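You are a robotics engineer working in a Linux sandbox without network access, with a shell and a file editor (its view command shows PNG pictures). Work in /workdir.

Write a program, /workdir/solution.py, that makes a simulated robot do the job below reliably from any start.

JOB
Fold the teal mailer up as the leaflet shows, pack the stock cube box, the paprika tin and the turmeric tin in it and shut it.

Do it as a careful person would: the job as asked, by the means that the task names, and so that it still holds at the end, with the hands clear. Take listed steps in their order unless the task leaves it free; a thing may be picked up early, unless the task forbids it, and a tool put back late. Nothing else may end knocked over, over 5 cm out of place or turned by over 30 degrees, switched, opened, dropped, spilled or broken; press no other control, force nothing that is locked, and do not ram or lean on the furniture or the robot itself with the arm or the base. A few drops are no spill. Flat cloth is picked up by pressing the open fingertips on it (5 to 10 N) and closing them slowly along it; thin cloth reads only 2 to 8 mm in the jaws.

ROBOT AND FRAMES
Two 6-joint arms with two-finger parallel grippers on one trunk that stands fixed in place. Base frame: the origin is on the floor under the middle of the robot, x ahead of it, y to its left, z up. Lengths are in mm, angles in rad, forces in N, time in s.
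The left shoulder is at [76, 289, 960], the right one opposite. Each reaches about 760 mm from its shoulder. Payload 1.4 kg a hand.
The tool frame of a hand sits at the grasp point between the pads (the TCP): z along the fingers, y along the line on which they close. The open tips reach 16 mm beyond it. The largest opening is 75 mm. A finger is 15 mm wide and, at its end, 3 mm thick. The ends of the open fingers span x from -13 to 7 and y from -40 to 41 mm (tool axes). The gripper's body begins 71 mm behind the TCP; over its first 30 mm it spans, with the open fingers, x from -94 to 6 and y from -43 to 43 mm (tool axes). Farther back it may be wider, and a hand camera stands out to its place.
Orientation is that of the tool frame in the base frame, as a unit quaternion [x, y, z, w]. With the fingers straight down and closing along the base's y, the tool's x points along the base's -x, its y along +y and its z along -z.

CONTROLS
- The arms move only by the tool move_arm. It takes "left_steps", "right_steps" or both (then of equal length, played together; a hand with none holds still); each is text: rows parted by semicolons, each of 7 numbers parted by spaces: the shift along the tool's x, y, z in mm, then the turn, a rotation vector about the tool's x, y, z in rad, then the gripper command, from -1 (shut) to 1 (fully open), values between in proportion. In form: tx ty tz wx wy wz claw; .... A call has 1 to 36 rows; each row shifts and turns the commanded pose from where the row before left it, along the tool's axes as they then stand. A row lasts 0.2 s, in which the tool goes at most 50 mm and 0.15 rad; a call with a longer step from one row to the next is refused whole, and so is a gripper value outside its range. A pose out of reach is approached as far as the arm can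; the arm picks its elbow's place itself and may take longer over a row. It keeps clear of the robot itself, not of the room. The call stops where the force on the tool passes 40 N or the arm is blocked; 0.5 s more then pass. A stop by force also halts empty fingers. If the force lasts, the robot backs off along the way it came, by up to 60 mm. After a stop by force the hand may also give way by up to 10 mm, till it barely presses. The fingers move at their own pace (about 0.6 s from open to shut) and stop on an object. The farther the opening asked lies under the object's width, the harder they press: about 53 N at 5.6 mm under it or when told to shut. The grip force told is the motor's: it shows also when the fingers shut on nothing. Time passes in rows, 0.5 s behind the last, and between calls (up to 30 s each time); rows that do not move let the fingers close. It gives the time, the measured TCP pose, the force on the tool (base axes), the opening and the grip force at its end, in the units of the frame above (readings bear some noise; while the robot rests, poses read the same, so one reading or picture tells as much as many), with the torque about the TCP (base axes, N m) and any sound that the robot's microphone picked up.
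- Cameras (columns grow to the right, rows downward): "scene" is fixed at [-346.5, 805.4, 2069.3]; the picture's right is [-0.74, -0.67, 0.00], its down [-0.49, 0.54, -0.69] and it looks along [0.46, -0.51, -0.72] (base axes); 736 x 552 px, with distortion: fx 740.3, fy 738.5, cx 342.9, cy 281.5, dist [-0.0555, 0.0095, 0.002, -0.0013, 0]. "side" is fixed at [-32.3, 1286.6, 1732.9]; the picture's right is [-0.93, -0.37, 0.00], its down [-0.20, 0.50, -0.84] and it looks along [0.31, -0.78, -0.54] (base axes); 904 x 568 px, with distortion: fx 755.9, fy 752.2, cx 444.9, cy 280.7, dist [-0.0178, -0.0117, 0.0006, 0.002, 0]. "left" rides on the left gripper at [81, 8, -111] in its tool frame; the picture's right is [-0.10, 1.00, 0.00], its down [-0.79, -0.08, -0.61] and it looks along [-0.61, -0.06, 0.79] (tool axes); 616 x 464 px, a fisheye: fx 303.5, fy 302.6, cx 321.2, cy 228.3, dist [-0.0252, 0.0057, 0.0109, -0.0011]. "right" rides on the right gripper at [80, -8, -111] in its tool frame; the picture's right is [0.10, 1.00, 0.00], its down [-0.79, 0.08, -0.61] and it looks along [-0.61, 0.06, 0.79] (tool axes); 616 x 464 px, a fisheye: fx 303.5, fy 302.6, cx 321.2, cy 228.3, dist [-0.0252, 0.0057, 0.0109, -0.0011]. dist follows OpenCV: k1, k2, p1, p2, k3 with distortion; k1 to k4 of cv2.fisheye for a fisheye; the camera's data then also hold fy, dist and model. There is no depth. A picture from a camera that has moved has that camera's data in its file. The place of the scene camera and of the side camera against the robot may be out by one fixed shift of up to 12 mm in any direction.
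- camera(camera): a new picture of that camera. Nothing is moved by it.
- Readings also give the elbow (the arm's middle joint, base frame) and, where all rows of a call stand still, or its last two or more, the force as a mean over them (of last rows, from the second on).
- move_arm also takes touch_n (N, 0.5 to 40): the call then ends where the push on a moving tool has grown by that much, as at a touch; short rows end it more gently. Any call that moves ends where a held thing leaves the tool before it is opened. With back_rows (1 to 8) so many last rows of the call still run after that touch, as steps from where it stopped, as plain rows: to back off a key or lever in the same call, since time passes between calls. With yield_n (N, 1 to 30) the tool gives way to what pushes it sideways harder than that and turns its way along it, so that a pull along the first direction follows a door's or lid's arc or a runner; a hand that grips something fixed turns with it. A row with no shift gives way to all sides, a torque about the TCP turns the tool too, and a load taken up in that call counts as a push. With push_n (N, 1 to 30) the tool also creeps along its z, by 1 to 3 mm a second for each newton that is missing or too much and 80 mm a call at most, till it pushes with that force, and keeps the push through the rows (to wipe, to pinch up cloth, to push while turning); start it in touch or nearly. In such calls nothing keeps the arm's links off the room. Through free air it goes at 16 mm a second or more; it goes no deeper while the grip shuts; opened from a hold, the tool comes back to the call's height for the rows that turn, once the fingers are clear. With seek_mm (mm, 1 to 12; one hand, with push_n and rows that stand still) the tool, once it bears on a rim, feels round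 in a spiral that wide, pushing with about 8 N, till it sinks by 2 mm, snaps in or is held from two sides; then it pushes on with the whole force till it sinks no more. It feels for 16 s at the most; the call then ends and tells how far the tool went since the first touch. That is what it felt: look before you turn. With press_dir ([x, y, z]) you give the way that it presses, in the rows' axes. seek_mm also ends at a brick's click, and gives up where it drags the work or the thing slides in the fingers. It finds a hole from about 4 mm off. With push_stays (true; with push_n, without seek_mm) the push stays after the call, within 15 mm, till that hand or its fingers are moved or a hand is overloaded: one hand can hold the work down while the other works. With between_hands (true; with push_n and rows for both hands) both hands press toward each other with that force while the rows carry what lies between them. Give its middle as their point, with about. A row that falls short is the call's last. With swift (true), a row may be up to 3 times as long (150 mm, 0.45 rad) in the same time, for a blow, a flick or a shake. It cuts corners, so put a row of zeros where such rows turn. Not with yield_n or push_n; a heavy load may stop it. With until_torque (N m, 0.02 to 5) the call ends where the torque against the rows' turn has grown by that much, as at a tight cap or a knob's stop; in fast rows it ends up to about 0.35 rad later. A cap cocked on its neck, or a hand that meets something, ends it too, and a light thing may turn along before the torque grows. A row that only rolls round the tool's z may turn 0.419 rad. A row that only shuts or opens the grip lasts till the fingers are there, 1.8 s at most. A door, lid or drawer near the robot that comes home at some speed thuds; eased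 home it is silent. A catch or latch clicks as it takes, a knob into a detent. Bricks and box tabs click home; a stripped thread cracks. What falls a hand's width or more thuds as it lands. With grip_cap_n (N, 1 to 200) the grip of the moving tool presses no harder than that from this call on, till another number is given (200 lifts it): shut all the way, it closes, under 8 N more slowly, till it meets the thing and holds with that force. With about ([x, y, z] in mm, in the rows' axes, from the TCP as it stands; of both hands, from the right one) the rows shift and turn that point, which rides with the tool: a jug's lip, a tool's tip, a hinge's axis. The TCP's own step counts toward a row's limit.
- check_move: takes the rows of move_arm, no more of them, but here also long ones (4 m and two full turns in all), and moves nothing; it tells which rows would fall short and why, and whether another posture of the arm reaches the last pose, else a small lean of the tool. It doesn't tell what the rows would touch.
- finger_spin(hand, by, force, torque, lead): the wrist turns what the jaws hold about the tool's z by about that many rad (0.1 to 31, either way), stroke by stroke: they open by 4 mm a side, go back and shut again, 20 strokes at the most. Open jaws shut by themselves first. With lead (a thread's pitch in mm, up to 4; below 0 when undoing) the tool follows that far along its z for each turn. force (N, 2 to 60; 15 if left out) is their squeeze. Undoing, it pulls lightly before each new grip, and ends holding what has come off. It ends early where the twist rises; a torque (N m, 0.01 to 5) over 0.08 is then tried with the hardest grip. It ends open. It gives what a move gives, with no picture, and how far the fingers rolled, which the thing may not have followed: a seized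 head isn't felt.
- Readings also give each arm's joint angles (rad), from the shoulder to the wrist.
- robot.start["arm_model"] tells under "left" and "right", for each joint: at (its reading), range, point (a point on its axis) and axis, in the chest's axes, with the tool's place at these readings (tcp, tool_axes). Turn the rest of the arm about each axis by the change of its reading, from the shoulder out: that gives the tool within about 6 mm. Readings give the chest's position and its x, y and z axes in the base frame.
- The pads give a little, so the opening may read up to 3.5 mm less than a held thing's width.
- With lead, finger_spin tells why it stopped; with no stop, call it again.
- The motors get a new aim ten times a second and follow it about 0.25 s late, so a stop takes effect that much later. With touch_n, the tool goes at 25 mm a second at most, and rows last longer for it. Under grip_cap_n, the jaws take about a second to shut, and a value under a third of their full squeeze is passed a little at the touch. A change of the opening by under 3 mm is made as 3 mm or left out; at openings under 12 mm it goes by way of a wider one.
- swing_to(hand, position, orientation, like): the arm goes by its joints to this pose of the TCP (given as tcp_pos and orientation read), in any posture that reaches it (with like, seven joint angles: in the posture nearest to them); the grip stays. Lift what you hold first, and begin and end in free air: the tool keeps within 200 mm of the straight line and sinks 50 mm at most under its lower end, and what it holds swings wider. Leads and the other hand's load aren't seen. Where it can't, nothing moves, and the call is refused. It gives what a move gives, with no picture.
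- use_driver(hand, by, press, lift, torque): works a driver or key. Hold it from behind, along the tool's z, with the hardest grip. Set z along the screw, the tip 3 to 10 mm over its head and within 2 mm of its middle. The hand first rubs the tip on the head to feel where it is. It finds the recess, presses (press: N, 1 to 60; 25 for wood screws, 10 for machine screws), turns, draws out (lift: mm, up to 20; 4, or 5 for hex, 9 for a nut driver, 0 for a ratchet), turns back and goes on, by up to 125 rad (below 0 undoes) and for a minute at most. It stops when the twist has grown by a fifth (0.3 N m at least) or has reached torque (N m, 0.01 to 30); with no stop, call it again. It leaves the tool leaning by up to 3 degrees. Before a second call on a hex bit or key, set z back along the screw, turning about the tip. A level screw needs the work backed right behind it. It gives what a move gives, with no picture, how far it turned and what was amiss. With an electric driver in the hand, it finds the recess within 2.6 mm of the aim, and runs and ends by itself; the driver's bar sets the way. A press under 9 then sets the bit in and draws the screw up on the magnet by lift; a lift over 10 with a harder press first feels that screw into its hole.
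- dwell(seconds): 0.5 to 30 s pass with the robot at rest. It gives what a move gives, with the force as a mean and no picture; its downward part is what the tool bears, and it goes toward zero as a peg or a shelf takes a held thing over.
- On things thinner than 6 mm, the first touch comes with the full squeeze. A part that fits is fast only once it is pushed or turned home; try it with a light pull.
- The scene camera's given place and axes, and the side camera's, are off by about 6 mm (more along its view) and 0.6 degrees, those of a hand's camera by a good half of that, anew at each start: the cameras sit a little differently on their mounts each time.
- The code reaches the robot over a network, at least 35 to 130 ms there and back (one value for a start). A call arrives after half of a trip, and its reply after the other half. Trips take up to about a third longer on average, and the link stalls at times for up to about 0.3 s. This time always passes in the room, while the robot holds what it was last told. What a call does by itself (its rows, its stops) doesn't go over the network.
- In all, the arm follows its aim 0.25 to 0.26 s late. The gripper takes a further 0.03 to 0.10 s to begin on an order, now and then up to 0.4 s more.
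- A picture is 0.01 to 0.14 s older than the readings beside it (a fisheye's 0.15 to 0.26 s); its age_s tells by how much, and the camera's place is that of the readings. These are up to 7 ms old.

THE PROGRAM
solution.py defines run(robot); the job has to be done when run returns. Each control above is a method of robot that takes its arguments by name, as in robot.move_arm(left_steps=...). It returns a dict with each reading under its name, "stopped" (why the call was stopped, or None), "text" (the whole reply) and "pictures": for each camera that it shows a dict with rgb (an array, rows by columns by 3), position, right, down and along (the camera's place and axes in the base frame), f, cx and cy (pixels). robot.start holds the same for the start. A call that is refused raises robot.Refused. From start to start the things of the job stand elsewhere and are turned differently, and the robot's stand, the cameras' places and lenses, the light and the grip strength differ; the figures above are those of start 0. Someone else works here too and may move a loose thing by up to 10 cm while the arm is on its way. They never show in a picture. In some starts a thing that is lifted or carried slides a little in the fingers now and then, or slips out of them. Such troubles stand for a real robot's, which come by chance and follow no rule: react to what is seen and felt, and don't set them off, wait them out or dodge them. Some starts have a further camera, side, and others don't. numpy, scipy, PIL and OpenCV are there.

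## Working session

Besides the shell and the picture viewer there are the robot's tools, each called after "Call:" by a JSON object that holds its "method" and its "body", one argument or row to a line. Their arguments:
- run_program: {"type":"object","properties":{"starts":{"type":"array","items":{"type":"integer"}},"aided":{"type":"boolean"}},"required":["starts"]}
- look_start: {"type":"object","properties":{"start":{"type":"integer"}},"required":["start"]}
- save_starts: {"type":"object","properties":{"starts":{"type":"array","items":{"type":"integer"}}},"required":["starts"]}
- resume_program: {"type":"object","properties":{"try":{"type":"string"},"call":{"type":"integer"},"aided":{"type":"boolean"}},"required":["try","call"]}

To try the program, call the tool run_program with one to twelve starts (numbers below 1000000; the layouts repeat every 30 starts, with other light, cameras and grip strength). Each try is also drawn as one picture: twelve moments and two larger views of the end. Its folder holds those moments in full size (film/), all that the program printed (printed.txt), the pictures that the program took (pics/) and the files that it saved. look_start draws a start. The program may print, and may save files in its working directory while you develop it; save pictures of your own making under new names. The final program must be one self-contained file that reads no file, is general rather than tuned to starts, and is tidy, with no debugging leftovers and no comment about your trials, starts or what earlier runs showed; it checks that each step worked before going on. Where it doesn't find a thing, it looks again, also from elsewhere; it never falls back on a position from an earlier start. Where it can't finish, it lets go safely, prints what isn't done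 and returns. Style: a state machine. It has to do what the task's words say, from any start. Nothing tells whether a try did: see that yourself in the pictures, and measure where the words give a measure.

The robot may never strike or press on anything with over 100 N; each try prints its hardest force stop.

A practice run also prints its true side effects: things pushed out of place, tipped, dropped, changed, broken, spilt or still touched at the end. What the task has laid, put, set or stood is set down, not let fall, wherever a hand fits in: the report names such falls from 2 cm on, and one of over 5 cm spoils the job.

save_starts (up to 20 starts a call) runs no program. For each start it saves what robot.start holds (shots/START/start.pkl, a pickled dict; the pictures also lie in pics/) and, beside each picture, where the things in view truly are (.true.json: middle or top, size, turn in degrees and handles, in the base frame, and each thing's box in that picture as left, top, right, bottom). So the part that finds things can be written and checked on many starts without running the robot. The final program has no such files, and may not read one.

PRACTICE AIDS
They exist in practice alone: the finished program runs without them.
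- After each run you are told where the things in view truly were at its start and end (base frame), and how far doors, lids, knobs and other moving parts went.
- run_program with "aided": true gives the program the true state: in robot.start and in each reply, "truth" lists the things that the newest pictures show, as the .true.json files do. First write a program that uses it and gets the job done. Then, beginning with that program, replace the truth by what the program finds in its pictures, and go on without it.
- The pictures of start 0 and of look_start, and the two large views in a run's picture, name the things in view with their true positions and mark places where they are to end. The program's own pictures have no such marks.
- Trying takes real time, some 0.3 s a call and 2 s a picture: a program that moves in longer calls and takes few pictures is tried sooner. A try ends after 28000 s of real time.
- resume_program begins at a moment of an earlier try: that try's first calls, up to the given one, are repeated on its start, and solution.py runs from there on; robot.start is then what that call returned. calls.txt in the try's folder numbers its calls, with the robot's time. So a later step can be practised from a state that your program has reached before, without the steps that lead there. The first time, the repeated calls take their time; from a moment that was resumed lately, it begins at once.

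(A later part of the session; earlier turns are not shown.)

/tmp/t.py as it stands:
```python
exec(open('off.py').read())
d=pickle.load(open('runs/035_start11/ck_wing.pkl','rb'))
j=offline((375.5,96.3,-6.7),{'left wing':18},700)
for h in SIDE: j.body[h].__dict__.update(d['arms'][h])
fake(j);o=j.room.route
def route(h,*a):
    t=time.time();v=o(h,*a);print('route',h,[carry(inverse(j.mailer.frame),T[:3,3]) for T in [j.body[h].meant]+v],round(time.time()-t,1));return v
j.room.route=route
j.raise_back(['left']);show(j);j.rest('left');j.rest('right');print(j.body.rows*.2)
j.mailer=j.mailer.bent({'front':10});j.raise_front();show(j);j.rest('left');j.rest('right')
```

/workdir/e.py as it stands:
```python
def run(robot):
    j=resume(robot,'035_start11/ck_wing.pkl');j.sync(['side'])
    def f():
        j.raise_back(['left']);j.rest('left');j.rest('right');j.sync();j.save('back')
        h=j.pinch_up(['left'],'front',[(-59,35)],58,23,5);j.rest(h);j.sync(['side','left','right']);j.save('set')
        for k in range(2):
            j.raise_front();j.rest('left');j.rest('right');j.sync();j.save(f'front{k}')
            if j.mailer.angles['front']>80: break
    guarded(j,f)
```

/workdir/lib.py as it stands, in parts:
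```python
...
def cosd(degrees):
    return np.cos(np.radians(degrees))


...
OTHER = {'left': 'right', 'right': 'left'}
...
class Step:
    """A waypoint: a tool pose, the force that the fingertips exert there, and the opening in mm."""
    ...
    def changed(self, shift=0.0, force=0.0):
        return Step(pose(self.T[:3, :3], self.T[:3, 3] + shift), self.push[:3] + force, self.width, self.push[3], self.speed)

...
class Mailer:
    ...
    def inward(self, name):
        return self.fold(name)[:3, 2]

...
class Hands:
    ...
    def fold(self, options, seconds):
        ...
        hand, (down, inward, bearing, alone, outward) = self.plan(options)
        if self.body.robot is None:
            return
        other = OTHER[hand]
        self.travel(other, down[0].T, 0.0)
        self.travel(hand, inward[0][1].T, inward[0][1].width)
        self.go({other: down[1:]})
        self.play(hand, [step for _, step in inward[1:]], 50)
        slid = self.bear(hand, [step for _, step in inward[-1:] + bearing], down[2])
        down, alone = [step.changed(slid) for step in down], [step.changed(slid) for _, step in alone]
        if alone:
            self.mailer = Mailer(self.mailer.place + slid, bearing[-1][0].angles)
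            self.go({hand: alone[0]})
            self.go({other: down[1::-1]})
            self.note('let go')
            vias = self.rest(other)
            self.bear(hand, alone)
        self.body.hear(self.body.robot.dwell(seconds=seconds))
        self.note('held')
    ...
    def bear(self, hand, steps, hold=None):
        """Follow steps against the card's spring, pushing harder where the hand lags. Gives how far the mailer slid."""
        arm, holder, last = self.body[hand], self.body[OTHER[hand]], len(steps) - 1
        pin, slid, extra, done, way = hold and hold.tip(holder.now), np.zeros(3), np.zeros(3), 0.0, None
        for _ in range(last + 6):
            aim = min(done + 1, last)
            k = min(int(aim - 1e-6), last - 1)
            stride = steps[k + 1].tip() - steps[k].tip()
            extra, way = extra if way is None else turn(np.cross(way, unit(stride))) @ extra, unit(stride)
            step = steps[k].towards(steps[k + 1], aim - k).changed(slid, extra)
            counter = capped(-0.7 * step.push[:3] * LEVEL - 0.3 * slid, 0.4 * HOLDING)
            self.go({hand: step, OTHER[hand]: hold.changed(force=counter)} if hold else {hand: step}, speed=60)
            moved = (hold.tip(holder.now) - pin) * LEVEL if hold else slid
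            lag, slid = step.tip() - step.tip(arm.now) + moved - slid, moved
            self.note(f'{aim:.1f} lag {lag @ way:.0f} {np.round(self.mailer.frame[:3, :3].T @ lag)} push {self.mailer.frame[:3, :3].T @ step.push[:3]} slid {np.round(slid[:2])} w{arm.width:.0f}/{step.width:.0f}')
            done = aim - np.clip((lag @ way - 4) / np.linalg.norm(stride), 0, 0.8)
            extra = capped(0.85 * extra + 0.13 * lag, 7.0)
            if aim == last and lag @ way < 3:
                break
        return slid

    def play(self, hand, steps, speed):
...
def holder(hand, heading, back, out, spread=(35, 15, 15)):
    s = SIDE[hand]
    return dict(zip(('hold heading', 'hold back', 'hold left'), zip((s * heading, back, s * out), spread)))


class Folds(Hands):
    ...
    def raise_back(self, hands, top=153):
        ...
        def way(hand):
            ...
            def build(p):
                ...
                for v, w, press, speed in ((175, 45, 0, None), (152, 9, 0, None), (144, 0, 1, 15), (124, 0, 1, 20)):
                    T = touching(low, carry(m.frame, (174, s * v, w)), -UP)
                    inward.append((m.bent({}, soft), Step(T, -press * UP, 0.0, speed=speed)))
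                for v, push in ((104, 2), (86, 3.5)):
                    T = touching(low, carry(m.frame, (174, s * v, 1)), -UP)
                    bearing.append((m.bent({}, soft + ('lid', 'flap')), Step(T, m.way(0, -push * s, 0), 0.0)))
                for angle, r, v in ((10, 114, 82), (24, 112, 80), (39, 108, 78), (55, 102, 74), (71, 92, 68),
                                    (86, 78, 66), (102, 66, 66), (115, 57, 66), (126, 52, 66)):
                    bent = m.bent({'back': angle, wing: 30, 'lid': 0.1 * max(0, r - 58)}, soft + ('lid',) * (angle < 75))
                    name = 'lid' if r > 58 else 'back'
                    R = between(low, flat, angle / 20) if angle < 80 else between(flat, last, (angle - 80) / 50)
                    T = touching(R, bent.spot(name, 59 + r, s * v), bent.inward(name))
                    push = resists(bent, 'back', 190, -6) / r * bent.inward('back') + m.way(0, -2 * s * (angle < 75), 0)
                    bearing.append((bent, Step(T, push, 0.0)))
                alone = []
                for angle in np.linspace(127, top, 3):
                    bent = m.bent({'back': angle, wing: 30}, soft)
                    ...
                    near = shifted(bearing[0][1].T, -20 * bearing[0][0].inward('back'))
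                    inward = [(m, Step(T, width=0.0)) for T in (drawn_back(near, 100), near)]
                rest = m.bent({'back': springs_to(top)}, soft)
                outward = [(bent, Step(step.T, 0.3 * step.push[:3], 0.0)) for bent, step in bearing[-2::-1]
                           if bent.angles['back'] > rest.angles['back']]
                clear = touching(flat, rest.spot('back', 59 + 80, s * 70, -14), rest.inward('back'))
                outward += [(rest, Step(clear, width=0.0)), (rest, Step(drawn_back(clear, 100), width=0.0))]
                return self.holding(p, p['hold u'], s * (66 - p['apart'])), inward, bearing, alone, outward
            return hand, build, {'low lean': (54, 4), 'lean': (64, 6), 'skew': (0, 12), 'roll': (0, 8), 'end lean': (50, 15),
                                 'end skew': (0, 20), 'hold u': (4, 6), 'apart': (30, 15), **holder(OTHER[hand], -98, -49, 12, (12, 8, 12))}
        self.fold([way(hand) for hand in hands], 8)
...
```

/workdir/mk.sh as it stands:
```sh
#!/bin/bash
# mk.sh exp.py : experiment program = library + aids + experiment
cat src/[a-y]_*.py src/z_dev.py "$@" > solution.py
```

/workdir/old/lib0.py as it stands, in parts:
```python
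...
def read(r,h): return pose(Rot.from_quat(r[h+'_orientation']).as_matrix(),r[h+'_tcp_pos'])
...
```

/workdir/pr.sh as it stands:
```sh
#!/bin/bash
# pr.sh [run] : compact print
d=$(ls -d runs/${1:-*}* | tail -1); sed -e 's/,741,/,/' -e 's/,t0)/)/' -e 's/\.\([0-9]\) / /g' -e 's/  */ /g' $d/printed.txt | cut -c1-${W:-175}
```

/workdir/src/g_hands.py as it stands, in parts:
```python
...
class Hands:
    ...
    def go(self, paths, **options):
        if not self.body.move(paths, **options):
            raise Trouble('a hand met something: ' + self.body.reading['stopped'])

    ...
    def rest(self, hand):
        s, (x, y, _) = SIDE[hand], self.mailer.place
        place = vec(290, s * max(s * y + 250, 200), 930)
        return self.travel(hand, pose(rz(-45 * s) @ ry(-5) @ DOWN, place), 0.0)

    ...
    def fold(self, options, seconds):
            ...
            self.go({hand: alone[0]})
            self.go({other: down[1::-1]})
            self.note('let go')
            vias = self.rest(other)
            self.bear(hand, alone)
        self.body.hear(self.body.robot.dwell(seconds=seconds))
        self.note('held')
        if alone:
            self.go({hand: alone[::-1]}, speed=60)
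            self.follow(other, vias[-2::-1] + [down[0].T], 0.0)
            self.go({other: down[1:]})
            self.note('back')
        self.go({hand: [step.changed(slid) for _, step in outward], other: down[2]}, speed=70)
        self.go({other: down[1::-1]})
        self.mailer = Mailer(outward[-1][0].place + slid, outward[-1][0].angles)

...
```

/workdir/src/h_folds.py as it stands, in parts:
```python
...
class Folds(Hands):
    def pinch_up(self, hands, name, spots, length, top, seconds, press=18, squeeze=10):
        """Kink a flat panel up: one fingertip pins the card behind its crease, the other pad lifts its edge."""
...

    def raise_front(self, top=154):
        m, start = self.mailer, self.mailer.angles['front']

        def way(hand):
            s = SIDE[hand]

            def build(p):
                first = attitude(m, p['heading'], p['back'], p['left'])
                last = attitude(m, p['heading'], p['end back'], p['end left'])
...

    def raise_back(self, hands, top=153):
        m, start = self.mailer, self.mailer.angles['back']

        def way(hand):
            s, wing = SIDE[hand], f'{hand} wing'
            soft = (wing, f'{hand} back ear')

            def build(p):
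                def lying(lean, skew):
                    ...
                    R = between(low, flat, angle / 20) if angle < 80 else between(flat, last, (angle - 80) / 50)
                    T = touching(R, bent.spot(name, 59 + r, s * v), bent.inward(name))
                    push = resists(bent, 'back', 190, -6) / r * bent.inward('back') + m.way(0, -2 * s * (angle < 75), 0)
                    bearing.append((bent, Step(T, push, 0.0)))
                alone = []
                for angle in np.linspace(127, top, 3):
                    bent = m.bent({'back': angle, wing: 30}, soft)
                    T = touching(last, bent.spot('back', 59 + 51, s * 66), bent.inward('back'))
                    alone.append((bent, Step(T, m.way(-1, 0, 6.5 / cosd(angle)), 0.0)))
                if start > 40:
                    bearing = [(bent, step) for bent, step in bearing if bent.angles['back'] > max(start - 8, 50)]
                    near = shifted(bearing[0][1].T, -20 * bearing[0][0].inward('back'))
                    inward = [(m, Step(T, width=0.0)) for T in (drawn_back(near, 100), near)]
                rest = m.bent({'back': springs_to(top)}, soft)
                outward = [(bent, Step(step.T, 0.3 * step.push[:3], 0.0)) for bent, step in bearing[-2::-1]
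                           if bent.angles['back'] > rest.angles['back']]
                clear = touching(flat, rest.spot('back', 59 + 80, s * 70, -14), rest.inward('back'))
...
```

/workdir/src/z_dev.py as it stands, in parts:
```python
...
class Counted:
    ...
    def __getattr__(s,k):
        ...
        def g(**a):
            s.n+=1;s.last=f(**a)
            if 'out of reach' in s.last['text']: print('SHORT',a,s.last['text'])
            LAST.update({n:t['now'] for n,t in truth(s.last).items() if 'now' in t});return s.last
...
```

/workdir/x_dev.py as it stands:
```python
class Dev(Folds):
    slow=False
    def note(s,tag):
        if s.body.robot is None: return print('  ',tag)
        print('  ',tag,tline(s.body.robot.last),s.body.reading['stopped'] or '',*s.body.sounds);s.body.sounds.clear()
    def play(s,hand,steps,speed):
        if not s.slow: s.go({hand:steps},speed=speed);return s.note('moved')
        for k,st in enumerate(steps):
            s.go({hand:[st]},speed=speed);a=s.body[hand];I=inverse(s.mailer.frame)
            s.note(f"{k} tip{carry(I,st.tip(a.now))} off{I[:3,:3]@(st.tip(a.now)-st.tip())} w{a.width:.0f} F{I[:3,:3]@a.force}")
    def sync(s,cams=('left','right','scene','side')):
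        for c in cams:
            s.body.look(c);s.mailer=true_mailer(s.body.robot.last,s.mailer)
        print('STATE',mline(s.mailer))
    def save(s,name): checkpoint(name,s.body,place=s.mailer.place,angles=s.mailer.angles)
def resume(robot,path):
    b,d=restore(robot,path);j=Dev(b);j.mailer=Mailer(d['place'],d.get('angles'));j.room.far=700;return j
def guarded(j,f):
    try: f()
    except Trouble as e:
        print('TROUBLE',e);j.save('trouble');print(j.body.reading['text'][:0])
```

View /tmp/v.png

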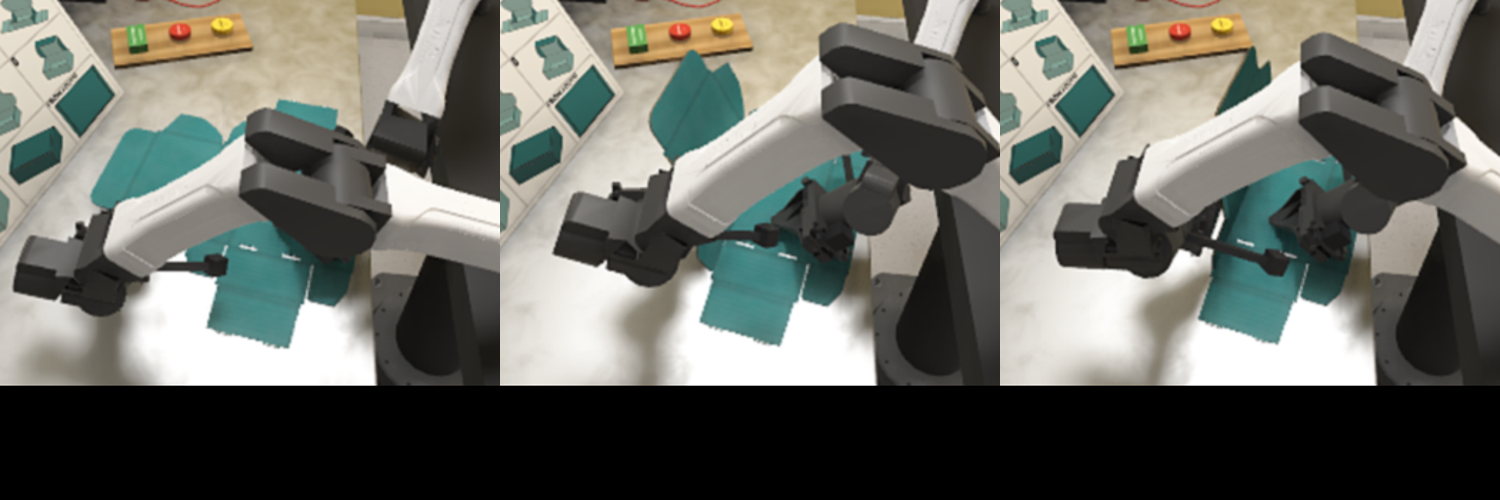

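```bash
cd /workdir; python3 - <<'E'
p='src/h_folds.py';s=open(p).read()
s=s.replace("soft + ('lid',) * (angle < 75))","soft + ('lid',) * (r > 58))")
s=s.replace("""{'low lean': (54, 4), 'lean': (64, 6), 'skew': (0, 12), 'roll': (0, 8), 'end lean': (50, 15),
                                 'end skew': (0, 20), 'hold u': (4, 6), 'apart': (30, 15), **holder(OTHER[hand], -98, -49, 12, (12, 8, 12))}""",
"""{'low lean': (54, 3), 'lean': (70, 2), 'skew': (-16, 4), 'roll': (-2, 4), 'end lean': (48, 8),
                                 'end skew': (14, 8), 'hold u': (4, 5), 'apart': (25, 12), **holder(OTHER[hand], -96, -47, 13, (12, 5, 10))}""")
open(p,'w').write(s)
p='src/g_hands.py';s=open(p).read()
s=s.replace("""        slid = self.bear(hand, [step for _, step in inward[-1:] + bearing], down[2])
        down, alone = [step.changed(slid) for step in down], [step.changed(slid) for _, step in alone]
""","""        slid, reached = self.bear(hand, [step for _, step in inward[-1:] + bearing], down[2])
        down, alone = [step.changed(slid) for step in down], [step.changed(slid) for _, step in alone]
        if reached < len(bearing) - 1.5:
            way_in = (inward[:1] + bearing)[int(reached)::-1]
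            alone, outward = [], [(m, Step(step.T, width=step.width)) for m, step in way_in]
""")
s=s.replace("        return slid\n","        return slid, done\n").replace("Gives how far the mailer slid.","Gives how far the mailer slid and the hand got.")
open(p,'w').write(s)
E
cat src/[a-y]_*.py > lib.py;python3 /tmp/t.py | grep -v route| head -12 | cut -c1-220;./mk.sh x_dev.py e.py
```

```text
   plan left 6.8 low lean=53 lean=69 skew=-19 roll=0 end lean=45 end skew=15 hold u=2 apart=28 hold heading=90 hold back=-46 hold left=-5
   17 l:card=7
39.0
   plan left 1.6 heading=-89 back=-27 left=3 end back=-35 end left=33 v=-4 hold u=13 apart=78 hold heading=87 hold back=-6 hold left=-44
   0 l:trunk=2
   3 l:card=7
   5 arms=7
   6 arms=3
   11 r:card=3
   12 r:card=8
   13 r:card=6
   14 r:card=5
```

Call:
{"method": "resume_program", "body": {
  "try": "035_start11",
  "call": 52,
  "aided": true
}}

```text
start 11: the program ran to its end; ended at 182 s after 55 calls; force stops 0; side effects: kit box right side is still touched; picture: runs/047_start11/film.png
truly, at the start (base frame, mm): teal mailer middle [364.0, 84.0, 741.0], turned -96.0 degrees; stock cube box middle [683.0, -249.0, 762.0], turned -71.0 degrees; teal mailer inside top [368.0, 84.0, 743.0], turned -96.0 degrees; paprika tin middle [603.0, -277.0, 762.0], turned -71.0 degrees; turmeric tin middle [523.0, -305.0, 762.0], turned -71.0 degrees; teal mailer front wall middle [277.0, 93.0, 741.0], turned to 0.0 degrees (shut 90.0, open 0.0); teal mailer right front ear middle [265.0, -27.0, 741.0], turned to -0.0 degrees (shut 90.0, open 0.0); teal mailer right outer wall middle [351.0, -43.0, 741.0], turned to -0.0 degrees (shut 90.0, open 0.0); teal mailer right wall top middle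 [347.0, -75.0, 741.0], turned to 0.0 degrees (shut 90.0, open 0.0); teal mailer right inner wall middle [344.0, -107.0, 741.0], turned to 0.0 degrees (shut 90.0, open 0.0); teal mailer left front ear middle [290.0, 214.0, 741.0], turned to -0.0 degrees (shut 90.0, open 0.0); teal mailer back wall middle [452.0, 75.0, 741.0], turned to -0.0 degrees (shut 90.0, open 0.0); teal mailer right back ear middle [437.0, -45.0, 741.0], turned to 0.0 degrees (shut 90.0, open 0.0); teal mailer left outer wall middle [377.0, 211.0, 741.0], turned to -0.0 degrees (shut 90.0, open 0.0); teal mailer left wall top middle [381.0, 243.0, 741.0], turned to 0.0 degrees (shut 90.0, open 0.0); teal mailer left back ear middle [463.0, 195.0, 741.0], turned to 0.0 degrees (shut 90.0, open 0.0)
truly, at the end (base frame, mm): teal mailer middle [388.0, 240.0, 742.0], turned -62.0 degrees; stock cube box middle [683.0, -249.0, 762.0], turned -71.0 degrees; teal mailer inside top [392.0, 242.0, 743.0], turned -62.0 degrees; paprika tin middle [603.0, -277.0, 762.0], turned -71.0 degrees; turmeric tin middle [523.0, -305.0, 762.0], turned -71.0 degrees; teal mailer right outer wall middle [448.0, 127.0, 741.0], turned to -0.0 degrees (shut 90.0, open 0.0); teal mailer right wall top middle [463.0, 99.0, 742.0], turned to 0.6 degrees (shut 90.0, open 0.0); teal mailer right back ear middle [504.0, 165.0, 769.0], turned to -12.8 degrees (shut 90.0, open 0.0); teal mailer right inner wall middle [478.0, 71.0, 742.0], turned to 0.6 degrees (shut 90.0, open 0.0); teal mailer front wall middle [311.0, 198.0, 742.0], turned to -0.0 degrees (shut 90.0, open 0.0); teal mailer right front ear middle [369.0, 92.0, 742.0], turned to 1.2 degrees (shut 90.0, open 0.0); teal mailer right lid wing middle [481.0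, 167.0, 856.0], turned to 0.5 degrees (shut 90.0, open 0.0); teal mailer back wall middle [442.0, 269.0, 771.0], turned to 85.0 degrees (shut 90.0, open 0.0); teal mailer lid middle [431.0, 263.0, 855.0], turned to 20.8 degrees (shut 90.0, open 0.0); teal mailer left front ear middle [254.0, 305.0, 742.0], turned to 1.1 degrees (shut 90.0, open 0.0); teal mailer tuck flap middle [411.0, 252.0, 934.0], turned to 0.5 degrees (shut 90.0, open 0.0)
truly, parts that move: teal mailer front wall turns from 90 (shut) to 0 (open) degrees: 0 at the start, 0 to 1.4 on the way, -0 at the end; teal mailer right front ear turns from 90 (shut) to 0 (open) degrees: -0 at the start, -0 to 1.3 on the way, 1.2 at the end; teal mailer right outer wall turns from 90 (shut) to 0 (open) degrees: -0 at the start, -0.1 to 0.8 on the way, -0 at the end; teal mailer right wall top turns from 90 (shut) to 0 (open) degrees: 0 at the start, -0.1 to 0.6 on the way, 0.6 at the end; teal mailer right inner wall turns from 90 (shut) to 0 (open) degrees: 0 at the start, -0.1 to 0.6 on the way, 0.6 at the end; teal mailer left front ear turns from 90 (shut) to 0 (open) degrees: -0 at the start, -0 to 1.1 on the way, 1.1 at the end; teal mailer back wall turns from 90 (shut) to 0 (open) degrees: -0 at the start, -0.1 to 148.4 on the way, 85 at the end; teal mailer right back ear turns from 90 (shut) to 0 (open) degrees: 0 at the start, -27.9 to 0 on the way, -12.8 at the end
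0) B=99.7 lid=2.9 wL=25.6 
   9.6 lag -8 [7. 6. 5.] push [-5.4 -1.  -3.4] slid [ 2. -2.] w0/0 M(376,93,741,-11,t0) B=115.6 lid=1.8 wL=25.6 
   10.6 lag -10 [11.  6.  3.] push [-4.4 -0.  -3.7] slid [ 3. -2.] w0/0 M(376,93,741,-11,t0) B=130.2 lid=1.8 wL=25.6 
   11.0 lag -7 [10.  5.  0.] push [-2.9  0.8 -3.7] slid [ 3. -2.] w0/0 M(376,93,741,-11,t0) B=131.5 wL=24.4 
   let go M(376,93,741,-11,t0) B=134.8 lid=-4.9 wL=23.8 
   1.0 lag -3 [ 5.  3. -3.] push [-1.  -0.  -8.5] slid [0. 0.] w0/0 M(376,93,741,-11,t0) B=139.5 eLB=-6.3 wL=23.8 
   2.0 lag 9 [ -1.   2. -11.] push [-0.2  0.4 -7.5] slid [0. 0.] w0/0 M(376,93,741,-11,t0) B=141.2 eLB=-9.4 wL=23.8 
   2.0 lag 8 [ -1.   2. -10.] push [-0.5  0.6 -8.9] slid [0. 0.] w0/0 M(376,93,741,-11,t0) B=142.6 eLB=-12.5 wL=23.8 
   2.0 lag 7 [-0.  2. -9.] push [-0.7  0.8 -9.9] slid [0. 0.] w0/0 M(376,93,741,-11,t0) B=143.7 eLB=-15.3 wL=23.8 
   2.0 lag 6 [ 1.  2. -9.] push [ -0.7   0.9 -10.7] slid [0. 0.] w0/0 M(376,93,741,-11,t0) B=144.2 eLB=-17.0 wL=23.8 
   2.0 lag 6 [ 1.  3. -9.] push [ -0.7   1.1 -11.3] slid [0. 0.] w0/0 M(376,93,741,-11,t0) B=144.5 eLB=-18.3 wL=23.8 
   2.0 lag 6 [ 1.  2. -9.] push [ -0.6   1.3 -11.9] slid [0. 0.] w0/0 M(376,93,741,-11,t0) B=144.8 eLB=-19.1 wL=23.8 
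   2.0 lag 6 [ 1.  2. -8.] push [ -0.5   1.4 -12.3] slid [0. 0.] w0/0 M(376,93,741,-11,t0) B=145.6 eLB=-20.6 wL=23.8 
   held M(376,93,741,-11,t0) B=147.0 eLB=-26.0 wL=23.8 
   back M(483,218,742,-9,t0) B=147.4 eRB=-27.8 lid=39.0 wL=22.1 
STATE (389.6,239.0,28.4) F=1 B=91 lid=21 eLF=1 eRF=1 eLB=-13 eRB=-13 tL=1 tR=1 iL=1 iR=1 wL=22
CHECKPOINT back call 92
   pinch front left ((-59, 35), -1, -30) -3.8 M(390,239,741,28,t0) B=91.1 eLB=-12.8 lid=21.4 wL=21.8 
   shut w63.0 F[ 2.6 -0.4 12.1] M(387,239,741,29,t0) B=90.0 eLB=-12.8 lid=21.1 wL=21.8 
   lifted w46.0 F[-3.3  1.9  9. ] M(386,238,741,29,t0) B=84.7 eLB=-12.8 lid=23.6 wL=21.8 
   held w46.0 M(386,238,741,29,t0) B=84.7 eLB=-12.8 lid=23.6 wL=21.8 
STATE (385.6,237.8,28.5) B=85 lid=21 eLF=1 eRF=1 eLB=-13 eRB=-13 tL=1 tR=1 iL=1 iR=1 wL=22
CHECKPOINT set call 102
   plan left 8.1 heading=-88 back=-35 left=0 end back=-46 end left=37 v=-43 hold u=10 apart=77 hold heading=96 hold back=-10 hold left=-44 M(386,238,741,29,t0) B=85.0 eLB=-12.8 lid=20.9 wL=21.8 
   moved M(388,240,741,28,t0) B=85.0 eRB=-12.8 lid=20.8 
TROUBLE a hand met something: stopped in row 2 (right hand): the arm was blocked (hand on something outside); the commanded pose is now the measured one
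CHECKPOINT trouble call 107
```

```bash
cd /workdir; python3 - <<'E'
p='src/h_folds.py';s=open(p).read()
s=s.replace("def raise_back(self, hands, top=153)","def raise_back(self, hands, top=147)").replace("def raise_front(self, top=154)","def raise_front(self, top=147)")
s=s.replace("m.way(-1, 0, 6.5 / cosd(angle))","m.way(-1, 0, np.interp(angle, (127, top), (-7, -10)))")
open(p,'w').write(s)
p='src/g_hands.py';s=open(p).read()
s=s.replace("""            self.go({hand: alone[::-1]}, speed=60)
""","""            self.bear(hand, [step.changed(force=-0.7 * step.push[:3]) for step in alone[::-1]])
""")
open(p,'w').write(s)
p='src/z_dev.py';s=open(p).read()
s=s.replace("print('SHORT',a,s.last['text'])","print('SHORT',[l for l in s.last['text'].split(chr(10)) if 'out of reach' in l])")
open(p,'w').write(s)
E
cat > e.py <<'E'
def run(robot):
    j=resume(robot,'035_start11/ck_wing.pkl');j.sync(['side'])
    def f():
        j.raise_back(['left']);j.rest('left');j.rest('right');j.sync();j.save('back')
        for k in range(3):
            h=j.pinch_up(['left'],'front',[(-59,35)],58,30,5);j.rest(h);j.sync(['side','left','right']);j.save('set')
            if j.mailer.angles['front']>10: break
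        for k in range(2):
            j.raise_front();j.rest('left');j.rest('right');j.sync();j.save(f'front{k}')
            if j.mailer.angles['front']>80: break
    guarded(j,f)
E
./mk.sh x_dev.py e.py; grep -n "bear(hand" src/g_hands.py
```

```text
99:        slid, reached = self.bear(hand, [step for _, step in inward[-1:] + bearing], down[2])
110:            self.bear(hand, alone)
114:            self.bear(hand, [step.changed(force=-0.7 * step.push[:3]) for step in alone[::-1]])
```

Call:
{"method": "resume_program", "body": {
  "try": "035_start11",
  "call": 52,
  "aided": true
}}

```text
start 11: the program ran to its end; ended at 319 s after 118 calls; force stops 0; side effects: none; picture: runs/048_start11/film.png
truly, at the start (base frame, mm): teal mailer middle [364.0, 84.0, 741.0], turned -96.0 degrees; stock cube box middle [683.0, -249.0, 762.0], turned -71.0 degrees; teal mailer inside top [368.0, 84.0, 743.0], turned -96.0 degrees; paprika tin middle [603.0, -277.0, 762.0], turned -71.0 degrees; turmeric tin middle [523.0, -305.0, 762.0], turned -71.0 degrees; teal mailer front wall middle [277.0, 93.0, 741.0], turned to 0.0 degrees (shut 90.0, open 0.0); teal mailer right front ear middle [265.0, -27.0, 741.0], turned to -0.0 degrees (shut 90.0, open 0.0); teal mailer right outer wall middle [351.0, -43.0, 741.0], turned to -0.0 degrees (shut 90.0, open 0.0); teal mailer right wall top middle [347.0, -75.0, 741.0], turned to 0.0 degrees (shut 90.0, open 0.0); teal mailer right inner wall middle [344.0, -107.0, 741.0], turned to 0.0 degrees (shut 90.0, open 0.0); teal mailer left front ear middle [290.0, 214.0, 741.0], turned to -0.0 degrees (shut 90.0, open 0.0); teal mailer back wall middle [452.0, 75.0, 741.0], turned to -0.0 degrees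 (shut 90.0, open 0.0); teal mailer right back ear middle [437.0, -45.0, 741.0], turned to 0.0 degrees (shut 90.0, open 0.0); teal mailer left outer wall middle [377.0, 211.0, 741.0], turned to -0.0 degrees (shut 90.0, open 0.0); teal mailer left wall top middle [381.0, 243.0, 741.0], turned to 0.0 degrees (shut 90.0, open 0.0); teal mailer left back ear middle [463.0, 195.0, 741.0], turned to 0.0 degrees (shut 90.0, open 0.0)
truly, at the end (base frame, mm): teal mailer middle [373.0, 97.0, 741.0], turned -98.0 degrees; stock cube box middle [683.0, -249.0, 762.0], turned -71.0 degrees; teal mailer inside top [376.0, 96.0, 743.0], turned -98.0 degrees; paprika tin middle [603.0, -277.0, 762.0], turned -71.0 degrees; turmeric tin middle [523.0, -305.0, 762.0], turned -71.0 degrees; teal mailer left front ear middle [304.0, 229.0, 745.0], turned to 1.2 degrees (shut 90.0, open 0.0); teal mailer right inner wall middle [346.0, -93.0, 742.0], turned to -0.1 degrees (shut 90.0, open 0.0); teal mailer left inner wall middle [400.0, 287.0, 742.0], turned to -0.0 degrees (shut 90.0, open 0.0); teal mailer left wall top middle [395.0, 255.0, 742.0], turned to 0.0 degrees (shut 90.0, open 0.0); teal mailer left lid wing middle [463.0, 191.0, 857.0], turned to 25.5 degrees (shut 90.0, open 0.0); teal mailer right wall top middle [350.0, -61.0, 742.0], turned to -0.1 degrees (shut 90.0, open 0.0); teal mailer left outer wall middle [391.0, 223.0, 742.0], turned to 0.1 degrees (shut 90.0, open 0.0); teal mailer right lid wing middle [442.0, -22.0, 855.0], turned to -0.2 degrees (shut 90.0, open 0.0); teal mailer right outer wall middle [355.0, -29.0, 742.0], turned to 0.1 degrees (shut 90.0, open 0.0); teal mailer left back ear middle [458.0, 206.0, 767.0], turned to -10.0 degrees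 (shut 90.0, open 0.0); teal mailer right back ear middle [425.0, -32.0, 767.0], turned to -10.3 degrees (shut 90.0, open 0.0)
truly, parts that move: teal mailer front wall turns from 90 (shut) to 0 (open) degrees: 0 at the start, 0 to 13.4 on the way, 5.3 at the end; teal mailer right front ear turns from 90 (shut) to 0 (open) degrees: -0 at the start, -0 to 0.3 on the way, 0.2 at the end; teal mailer right outer wall turns from 90 (shut) to 0 (open) degrees: -0 at the start, -0 to 0.7 on the way, 0.1 at the end; teal mailer right wall top turns from 90 (shut) to 0 (open) degrees: 0 at the start, -0.1 to 0 on the way, -0.1 at the end; teal mailer right inner wall turns from 90 (shut) to 0 (open) degrees: 0 at the start, -0.1 to 0 on the way, -0.1 at the end; teal mailer left front ear turns from 90 (shut) to 0 (open) degrees: -0 at the start, -0 to 1.3 on the way, 1.2 at the end; teal mailer back wall turns from 90 (shut) to 0 (open) degrees: -0 at the start, -0.1 to 146.7 on the way, 77.1 at the end; teal mailer right back ear turns from 90 (shut) to 0 (open) degrees: 0 at the start, -10.3 to 0 on the way, -10.3 at the end
-8. -5.] w29/30 M(369,97,742,-9,t0) F=5.3 B=76.6 eLB=-10.3 wL=25.5 
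   9.0 lag -5 [-5.  1.  1.] push [ 1.1  0.8 -0.6] slid [-8. -5.] w29/28 M(369,97,742,-9,t0) F=5.3 B=76.6 eLB=-10.3 wL=25.5 
   10.0 lag -4 [-2.  3.  4.] push [ 0.8  0.8 -1.1] slid [-7. -5.] w29/28 M(369,97,742,-9,t0) F=5.3 B=76.6 eLB=-10.3 wL=25.5 
   11.0 lag -4 [-3.  2.  4.] push [ 0.8  1.1 -1.4] slid [-8. -6.] w29/28 M(369,97,742,-9,t0) F=5.3 B=76.6 eLB=-10.3 wL=25.5 
   held M(369,97,742,-9,t0) F=5.3 B=76.6 eLB=-10.3 wL=25.5 
STATE (369.0,96.0,-9.2) F=5 B=77 eLF=1 eLB=-10 eRB=-10 wL=26
CHECKPOINT front0 call 145
   plan right 2.0 heading=90 back=-31 left=-2 end back=-39 end left=-34 v=31 hold u=11 apart=76 hold heading=-87 hold back=-3 hold left=45 M(369,96,741,-9,t0) eLB=-10.3 eRB=-10.3 wL=25.5 
   moved M(369,96,741,-9,t0) F=5.5 B=76.5 eLB=-10.3 wL=25.5 
   1.0 lag 4 [-17.  -5.   3.] push [4.7 0.  2.3] slid [-19.  -8.] w75/75 M(372,95,745,-8,t2) F=13.3 B=76.4 eLB=-10.3 oL=2.2 wL=25.5 
   2.0 lag -30 [-23.  -6. -23.] push [ 3.8 -0.7  5.5] slid [-23.  -6.] w75/75 M(372,95,742,-8,t0) F=5.3 B=77.2 eLB=-10.0 wL=25.5 
   3.0 lag -7 [  7.   1. -13.] push [-0.2 -1.3  3. ] slid [-10.  -8.] w75/75 M(372,97,742,-8,t0) F=5.3 B=77.2 eLB=-10.0 wL=25.5 
   4.0 lag 5 [ 7.  4. -7.] push [ 0.4 -1.   3. ] slid [ 3. -9.] w75/74 M(372,98,742,-8,t0) F=5.3 B=77.1 eLB=-10.0 wL=25.5 
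   5.0 lag -29 [-31.   7.  -4.] push [ 3.6 -0.4  0.7] slid [-10.  -6.] w64/63 M(372,98,742,-8,t0) F=5.3 B=77.1 eLB=-10.0 wL=25.5 
   6.0 lag -1 [ 0. -2. -3.] push [0.  0.6 0.4] slid [-8. -8.] w53/52 M(372,98,742,-8,t0) F=5.3 B=77.1 eLB=-10.0 wL=25.5 
   7.0 lag -3 [-3.  3.  1.] push [ 1.   0.3 -0.1] slid [-4. -6.] w41/41 M(372,98,742,-8,t0) F=5.3 B=77.1 eLB=-10.0 wL=25.5 
   8.0 lag -6 [-6.  2.  3.] push [ 1.3  0.7 -0.4] slid [-5. -8.] w31/30 M(372,98,742,-8,t0) F=5.3 B=77.1 eLB=-10.0 wL=25.5 
   9.0 lag -5 [-5.  2.  0.] push [ 1.2  0.8 -0.6] slid [-6. -8.] w28/28 M(372,98,742,-8,t0) F=5.3 B=77.1 eLB=-10.0 wL=25.5 
   10.0 lag -4 [-2.  4.  5.] push [ 0.9  0.9 -1.2] slid [-6. -8.] w28/28 M(372,98,742,-8,t0) F=5.3 B=77.1 eLB=-10.0 wL=25.5 
   11.0 lag -2 [-1. -0.  1.] push [ 1.   1.3 -1.3] slid [-5. -8.] w28/28 M(372,98,742,-8,t0) F=5.3 B=77.1 eLB=-10.0 wL=25.5 
   11.0 lag -3 [-3. -0.  1.] push [ 1.2  1.1 -1.8] slid [-6. -8.] w28/28 M(372,98,742,-8,t0) F=5.3 B=77.1 eLB=-10.0 wL=25.5 
   held M(372,98,742,-8,t0) F=5.3 B=77.1 eLB=-10.0 wL=25.5 
STATE (372.9,96.9,-8.1) F=5 B=77 eLF=1 eLB=-10 eRB=-10 wL=26
CHECKPOINT front1 call 170
```

```bash
cd /workdir; W=150 ./pr.sh 048 | sed -n 14,52p | sed -e 's/ w0\/0//' -e 's/eLB=-10//' -e 's/wL=25//'
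```

```text
 10 lag -9 [10. 7. 3.] push [-4 -0. -3.4] slid [ 2. -3.] M(376,92,-11) B=131 lid=1  
 11 lag -7 [8. 2. 2.] push [-3. 0 -3.4] slid [ 2. -2.] M(376,92,-11) B=134  
 let go M(376,92,-11) B=135 lid=-1  
 1 lag -3 [ 5. 4. -2.] push [-1. -0. -8.5] slid [0. 0.] M(376,92,-11) B=138 eLB=-3  
 2 lag 5 [-1. 4. -7.] push [ -0 0 -10.1] slid [0. 0.] M(376,92,-11) B=140 eLB=-7  
 2 lag 4 [ 0. 3. -6.] push [ -0 1. -10.9] slid [0. 0.] M(376,92,-11) B=141   
 2 lag 3 [ 1. 3. -5.] push [ -0 1 -11.5] slid [0. 0.] M(376,92,-11) B=143 eLB=-14  
 2 lag 2 [ 2. 2. -5.] push [ -0 1 -12. ] slid [0. 0.] M(376,92,-11) B=144 eLB=-16  
 held M(376,92,-11) B=146 eLB=-24  
 1 lag 5 [7. 2. 0.] push [-0 -0. -2.6] slid [0. 0.] M(376,92,-11) B=141 eLB=-17  
 1 lag 3 [ 6. 1. -2.] push [ 0 0 -2.3] slid [0. 0.] M(376,92,-11) B=129   
 2 lag 3 [ 5. 1. -2.] push [ 1 0 -2.5] slid [0. 0.] M(376,92,-11) B=128   
 back M(376,92,-11) B=128   
STATE (376.4,92.3,-10.8) B=86  eRB=-10 wL=26
CHECKPOINT back call 91
 pinch front left ((-59, 35), -1, -30) 1 M(376,92,-11) eRB=-10  
 shut w64 F[-1 -0 13.1] M(374,93,-11) B=85   
 lifted w47 F[-1 1 12.2] M(372,93,-10) B=82   
 held w47 M(372,93,-10) B=82   
STATE (372.3,93.6,-10.5) B=82  eRB=-10 wL=26
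CHECKPOINT set call 101
 pinch front left ((-59, 35), -1, -20) 3 M(372,94,-11) eRB=-10  
 shut w63 F[ 1 -3 14.2] M(371,94,-10) B=82   
 lifted w46 F[-0 1 11.8] M(370,94,-10) B=79   
 held w46 M(370,94,-10) B=79   
STATE (370.1,94.1,-10.3) B=80  eRB=-10 wL=26
CHECKPOINT set call 111
 pinch front left ((-59, 35), -1, -10) 5 M(370,94,-10)   
 shut w64 F[-1 -2 18.7] M(368,95,-10) B=79   
 lifted w45 F[ 3 -2 12.3] M(366,95,-10) F=4 B=75   
 held w45 M(366,95,-10) F=4 B=75   
STATE (366.0,95.0,-9.9) F=5 B=76  eRB=-10 wL=26
CHECKPOINT set call 121
 plan right 1 heading=90 back=-28 left=-3 end back=-41 end left=-38 v=33 hold u=9 apart=73 hold heading=-88 hold back=-0 hold left=45 M(366,95,-10) eR
 moved M(368,95,-9) F=5 B=75   
 1 lag 3 [-18. -6. 2.] push [ 4 -0. 2.3] slid [-21. -8.] w75/75 M(369,95,745,-9,t2) F=13 B=75  oL=2  
 2 lag -28 [-21. -3. -22.] push [ 3 -0 5.5] slid [-21. -5.] w75/75 M(369,95,742,-9) F=5 B=76   
 3 lag -9 [ 5. 1. -14.] push [ 0. -1 3.1] slid [-7. -5.] w75/75 M(369,97,742,-9) F=5 B=76   
 4 lag -3 [ -0. -3. -10.] push [ 0 -0 3. ] slid [-1. -7.] w75/74 M(369,97,-9) F=5 B=76   
```

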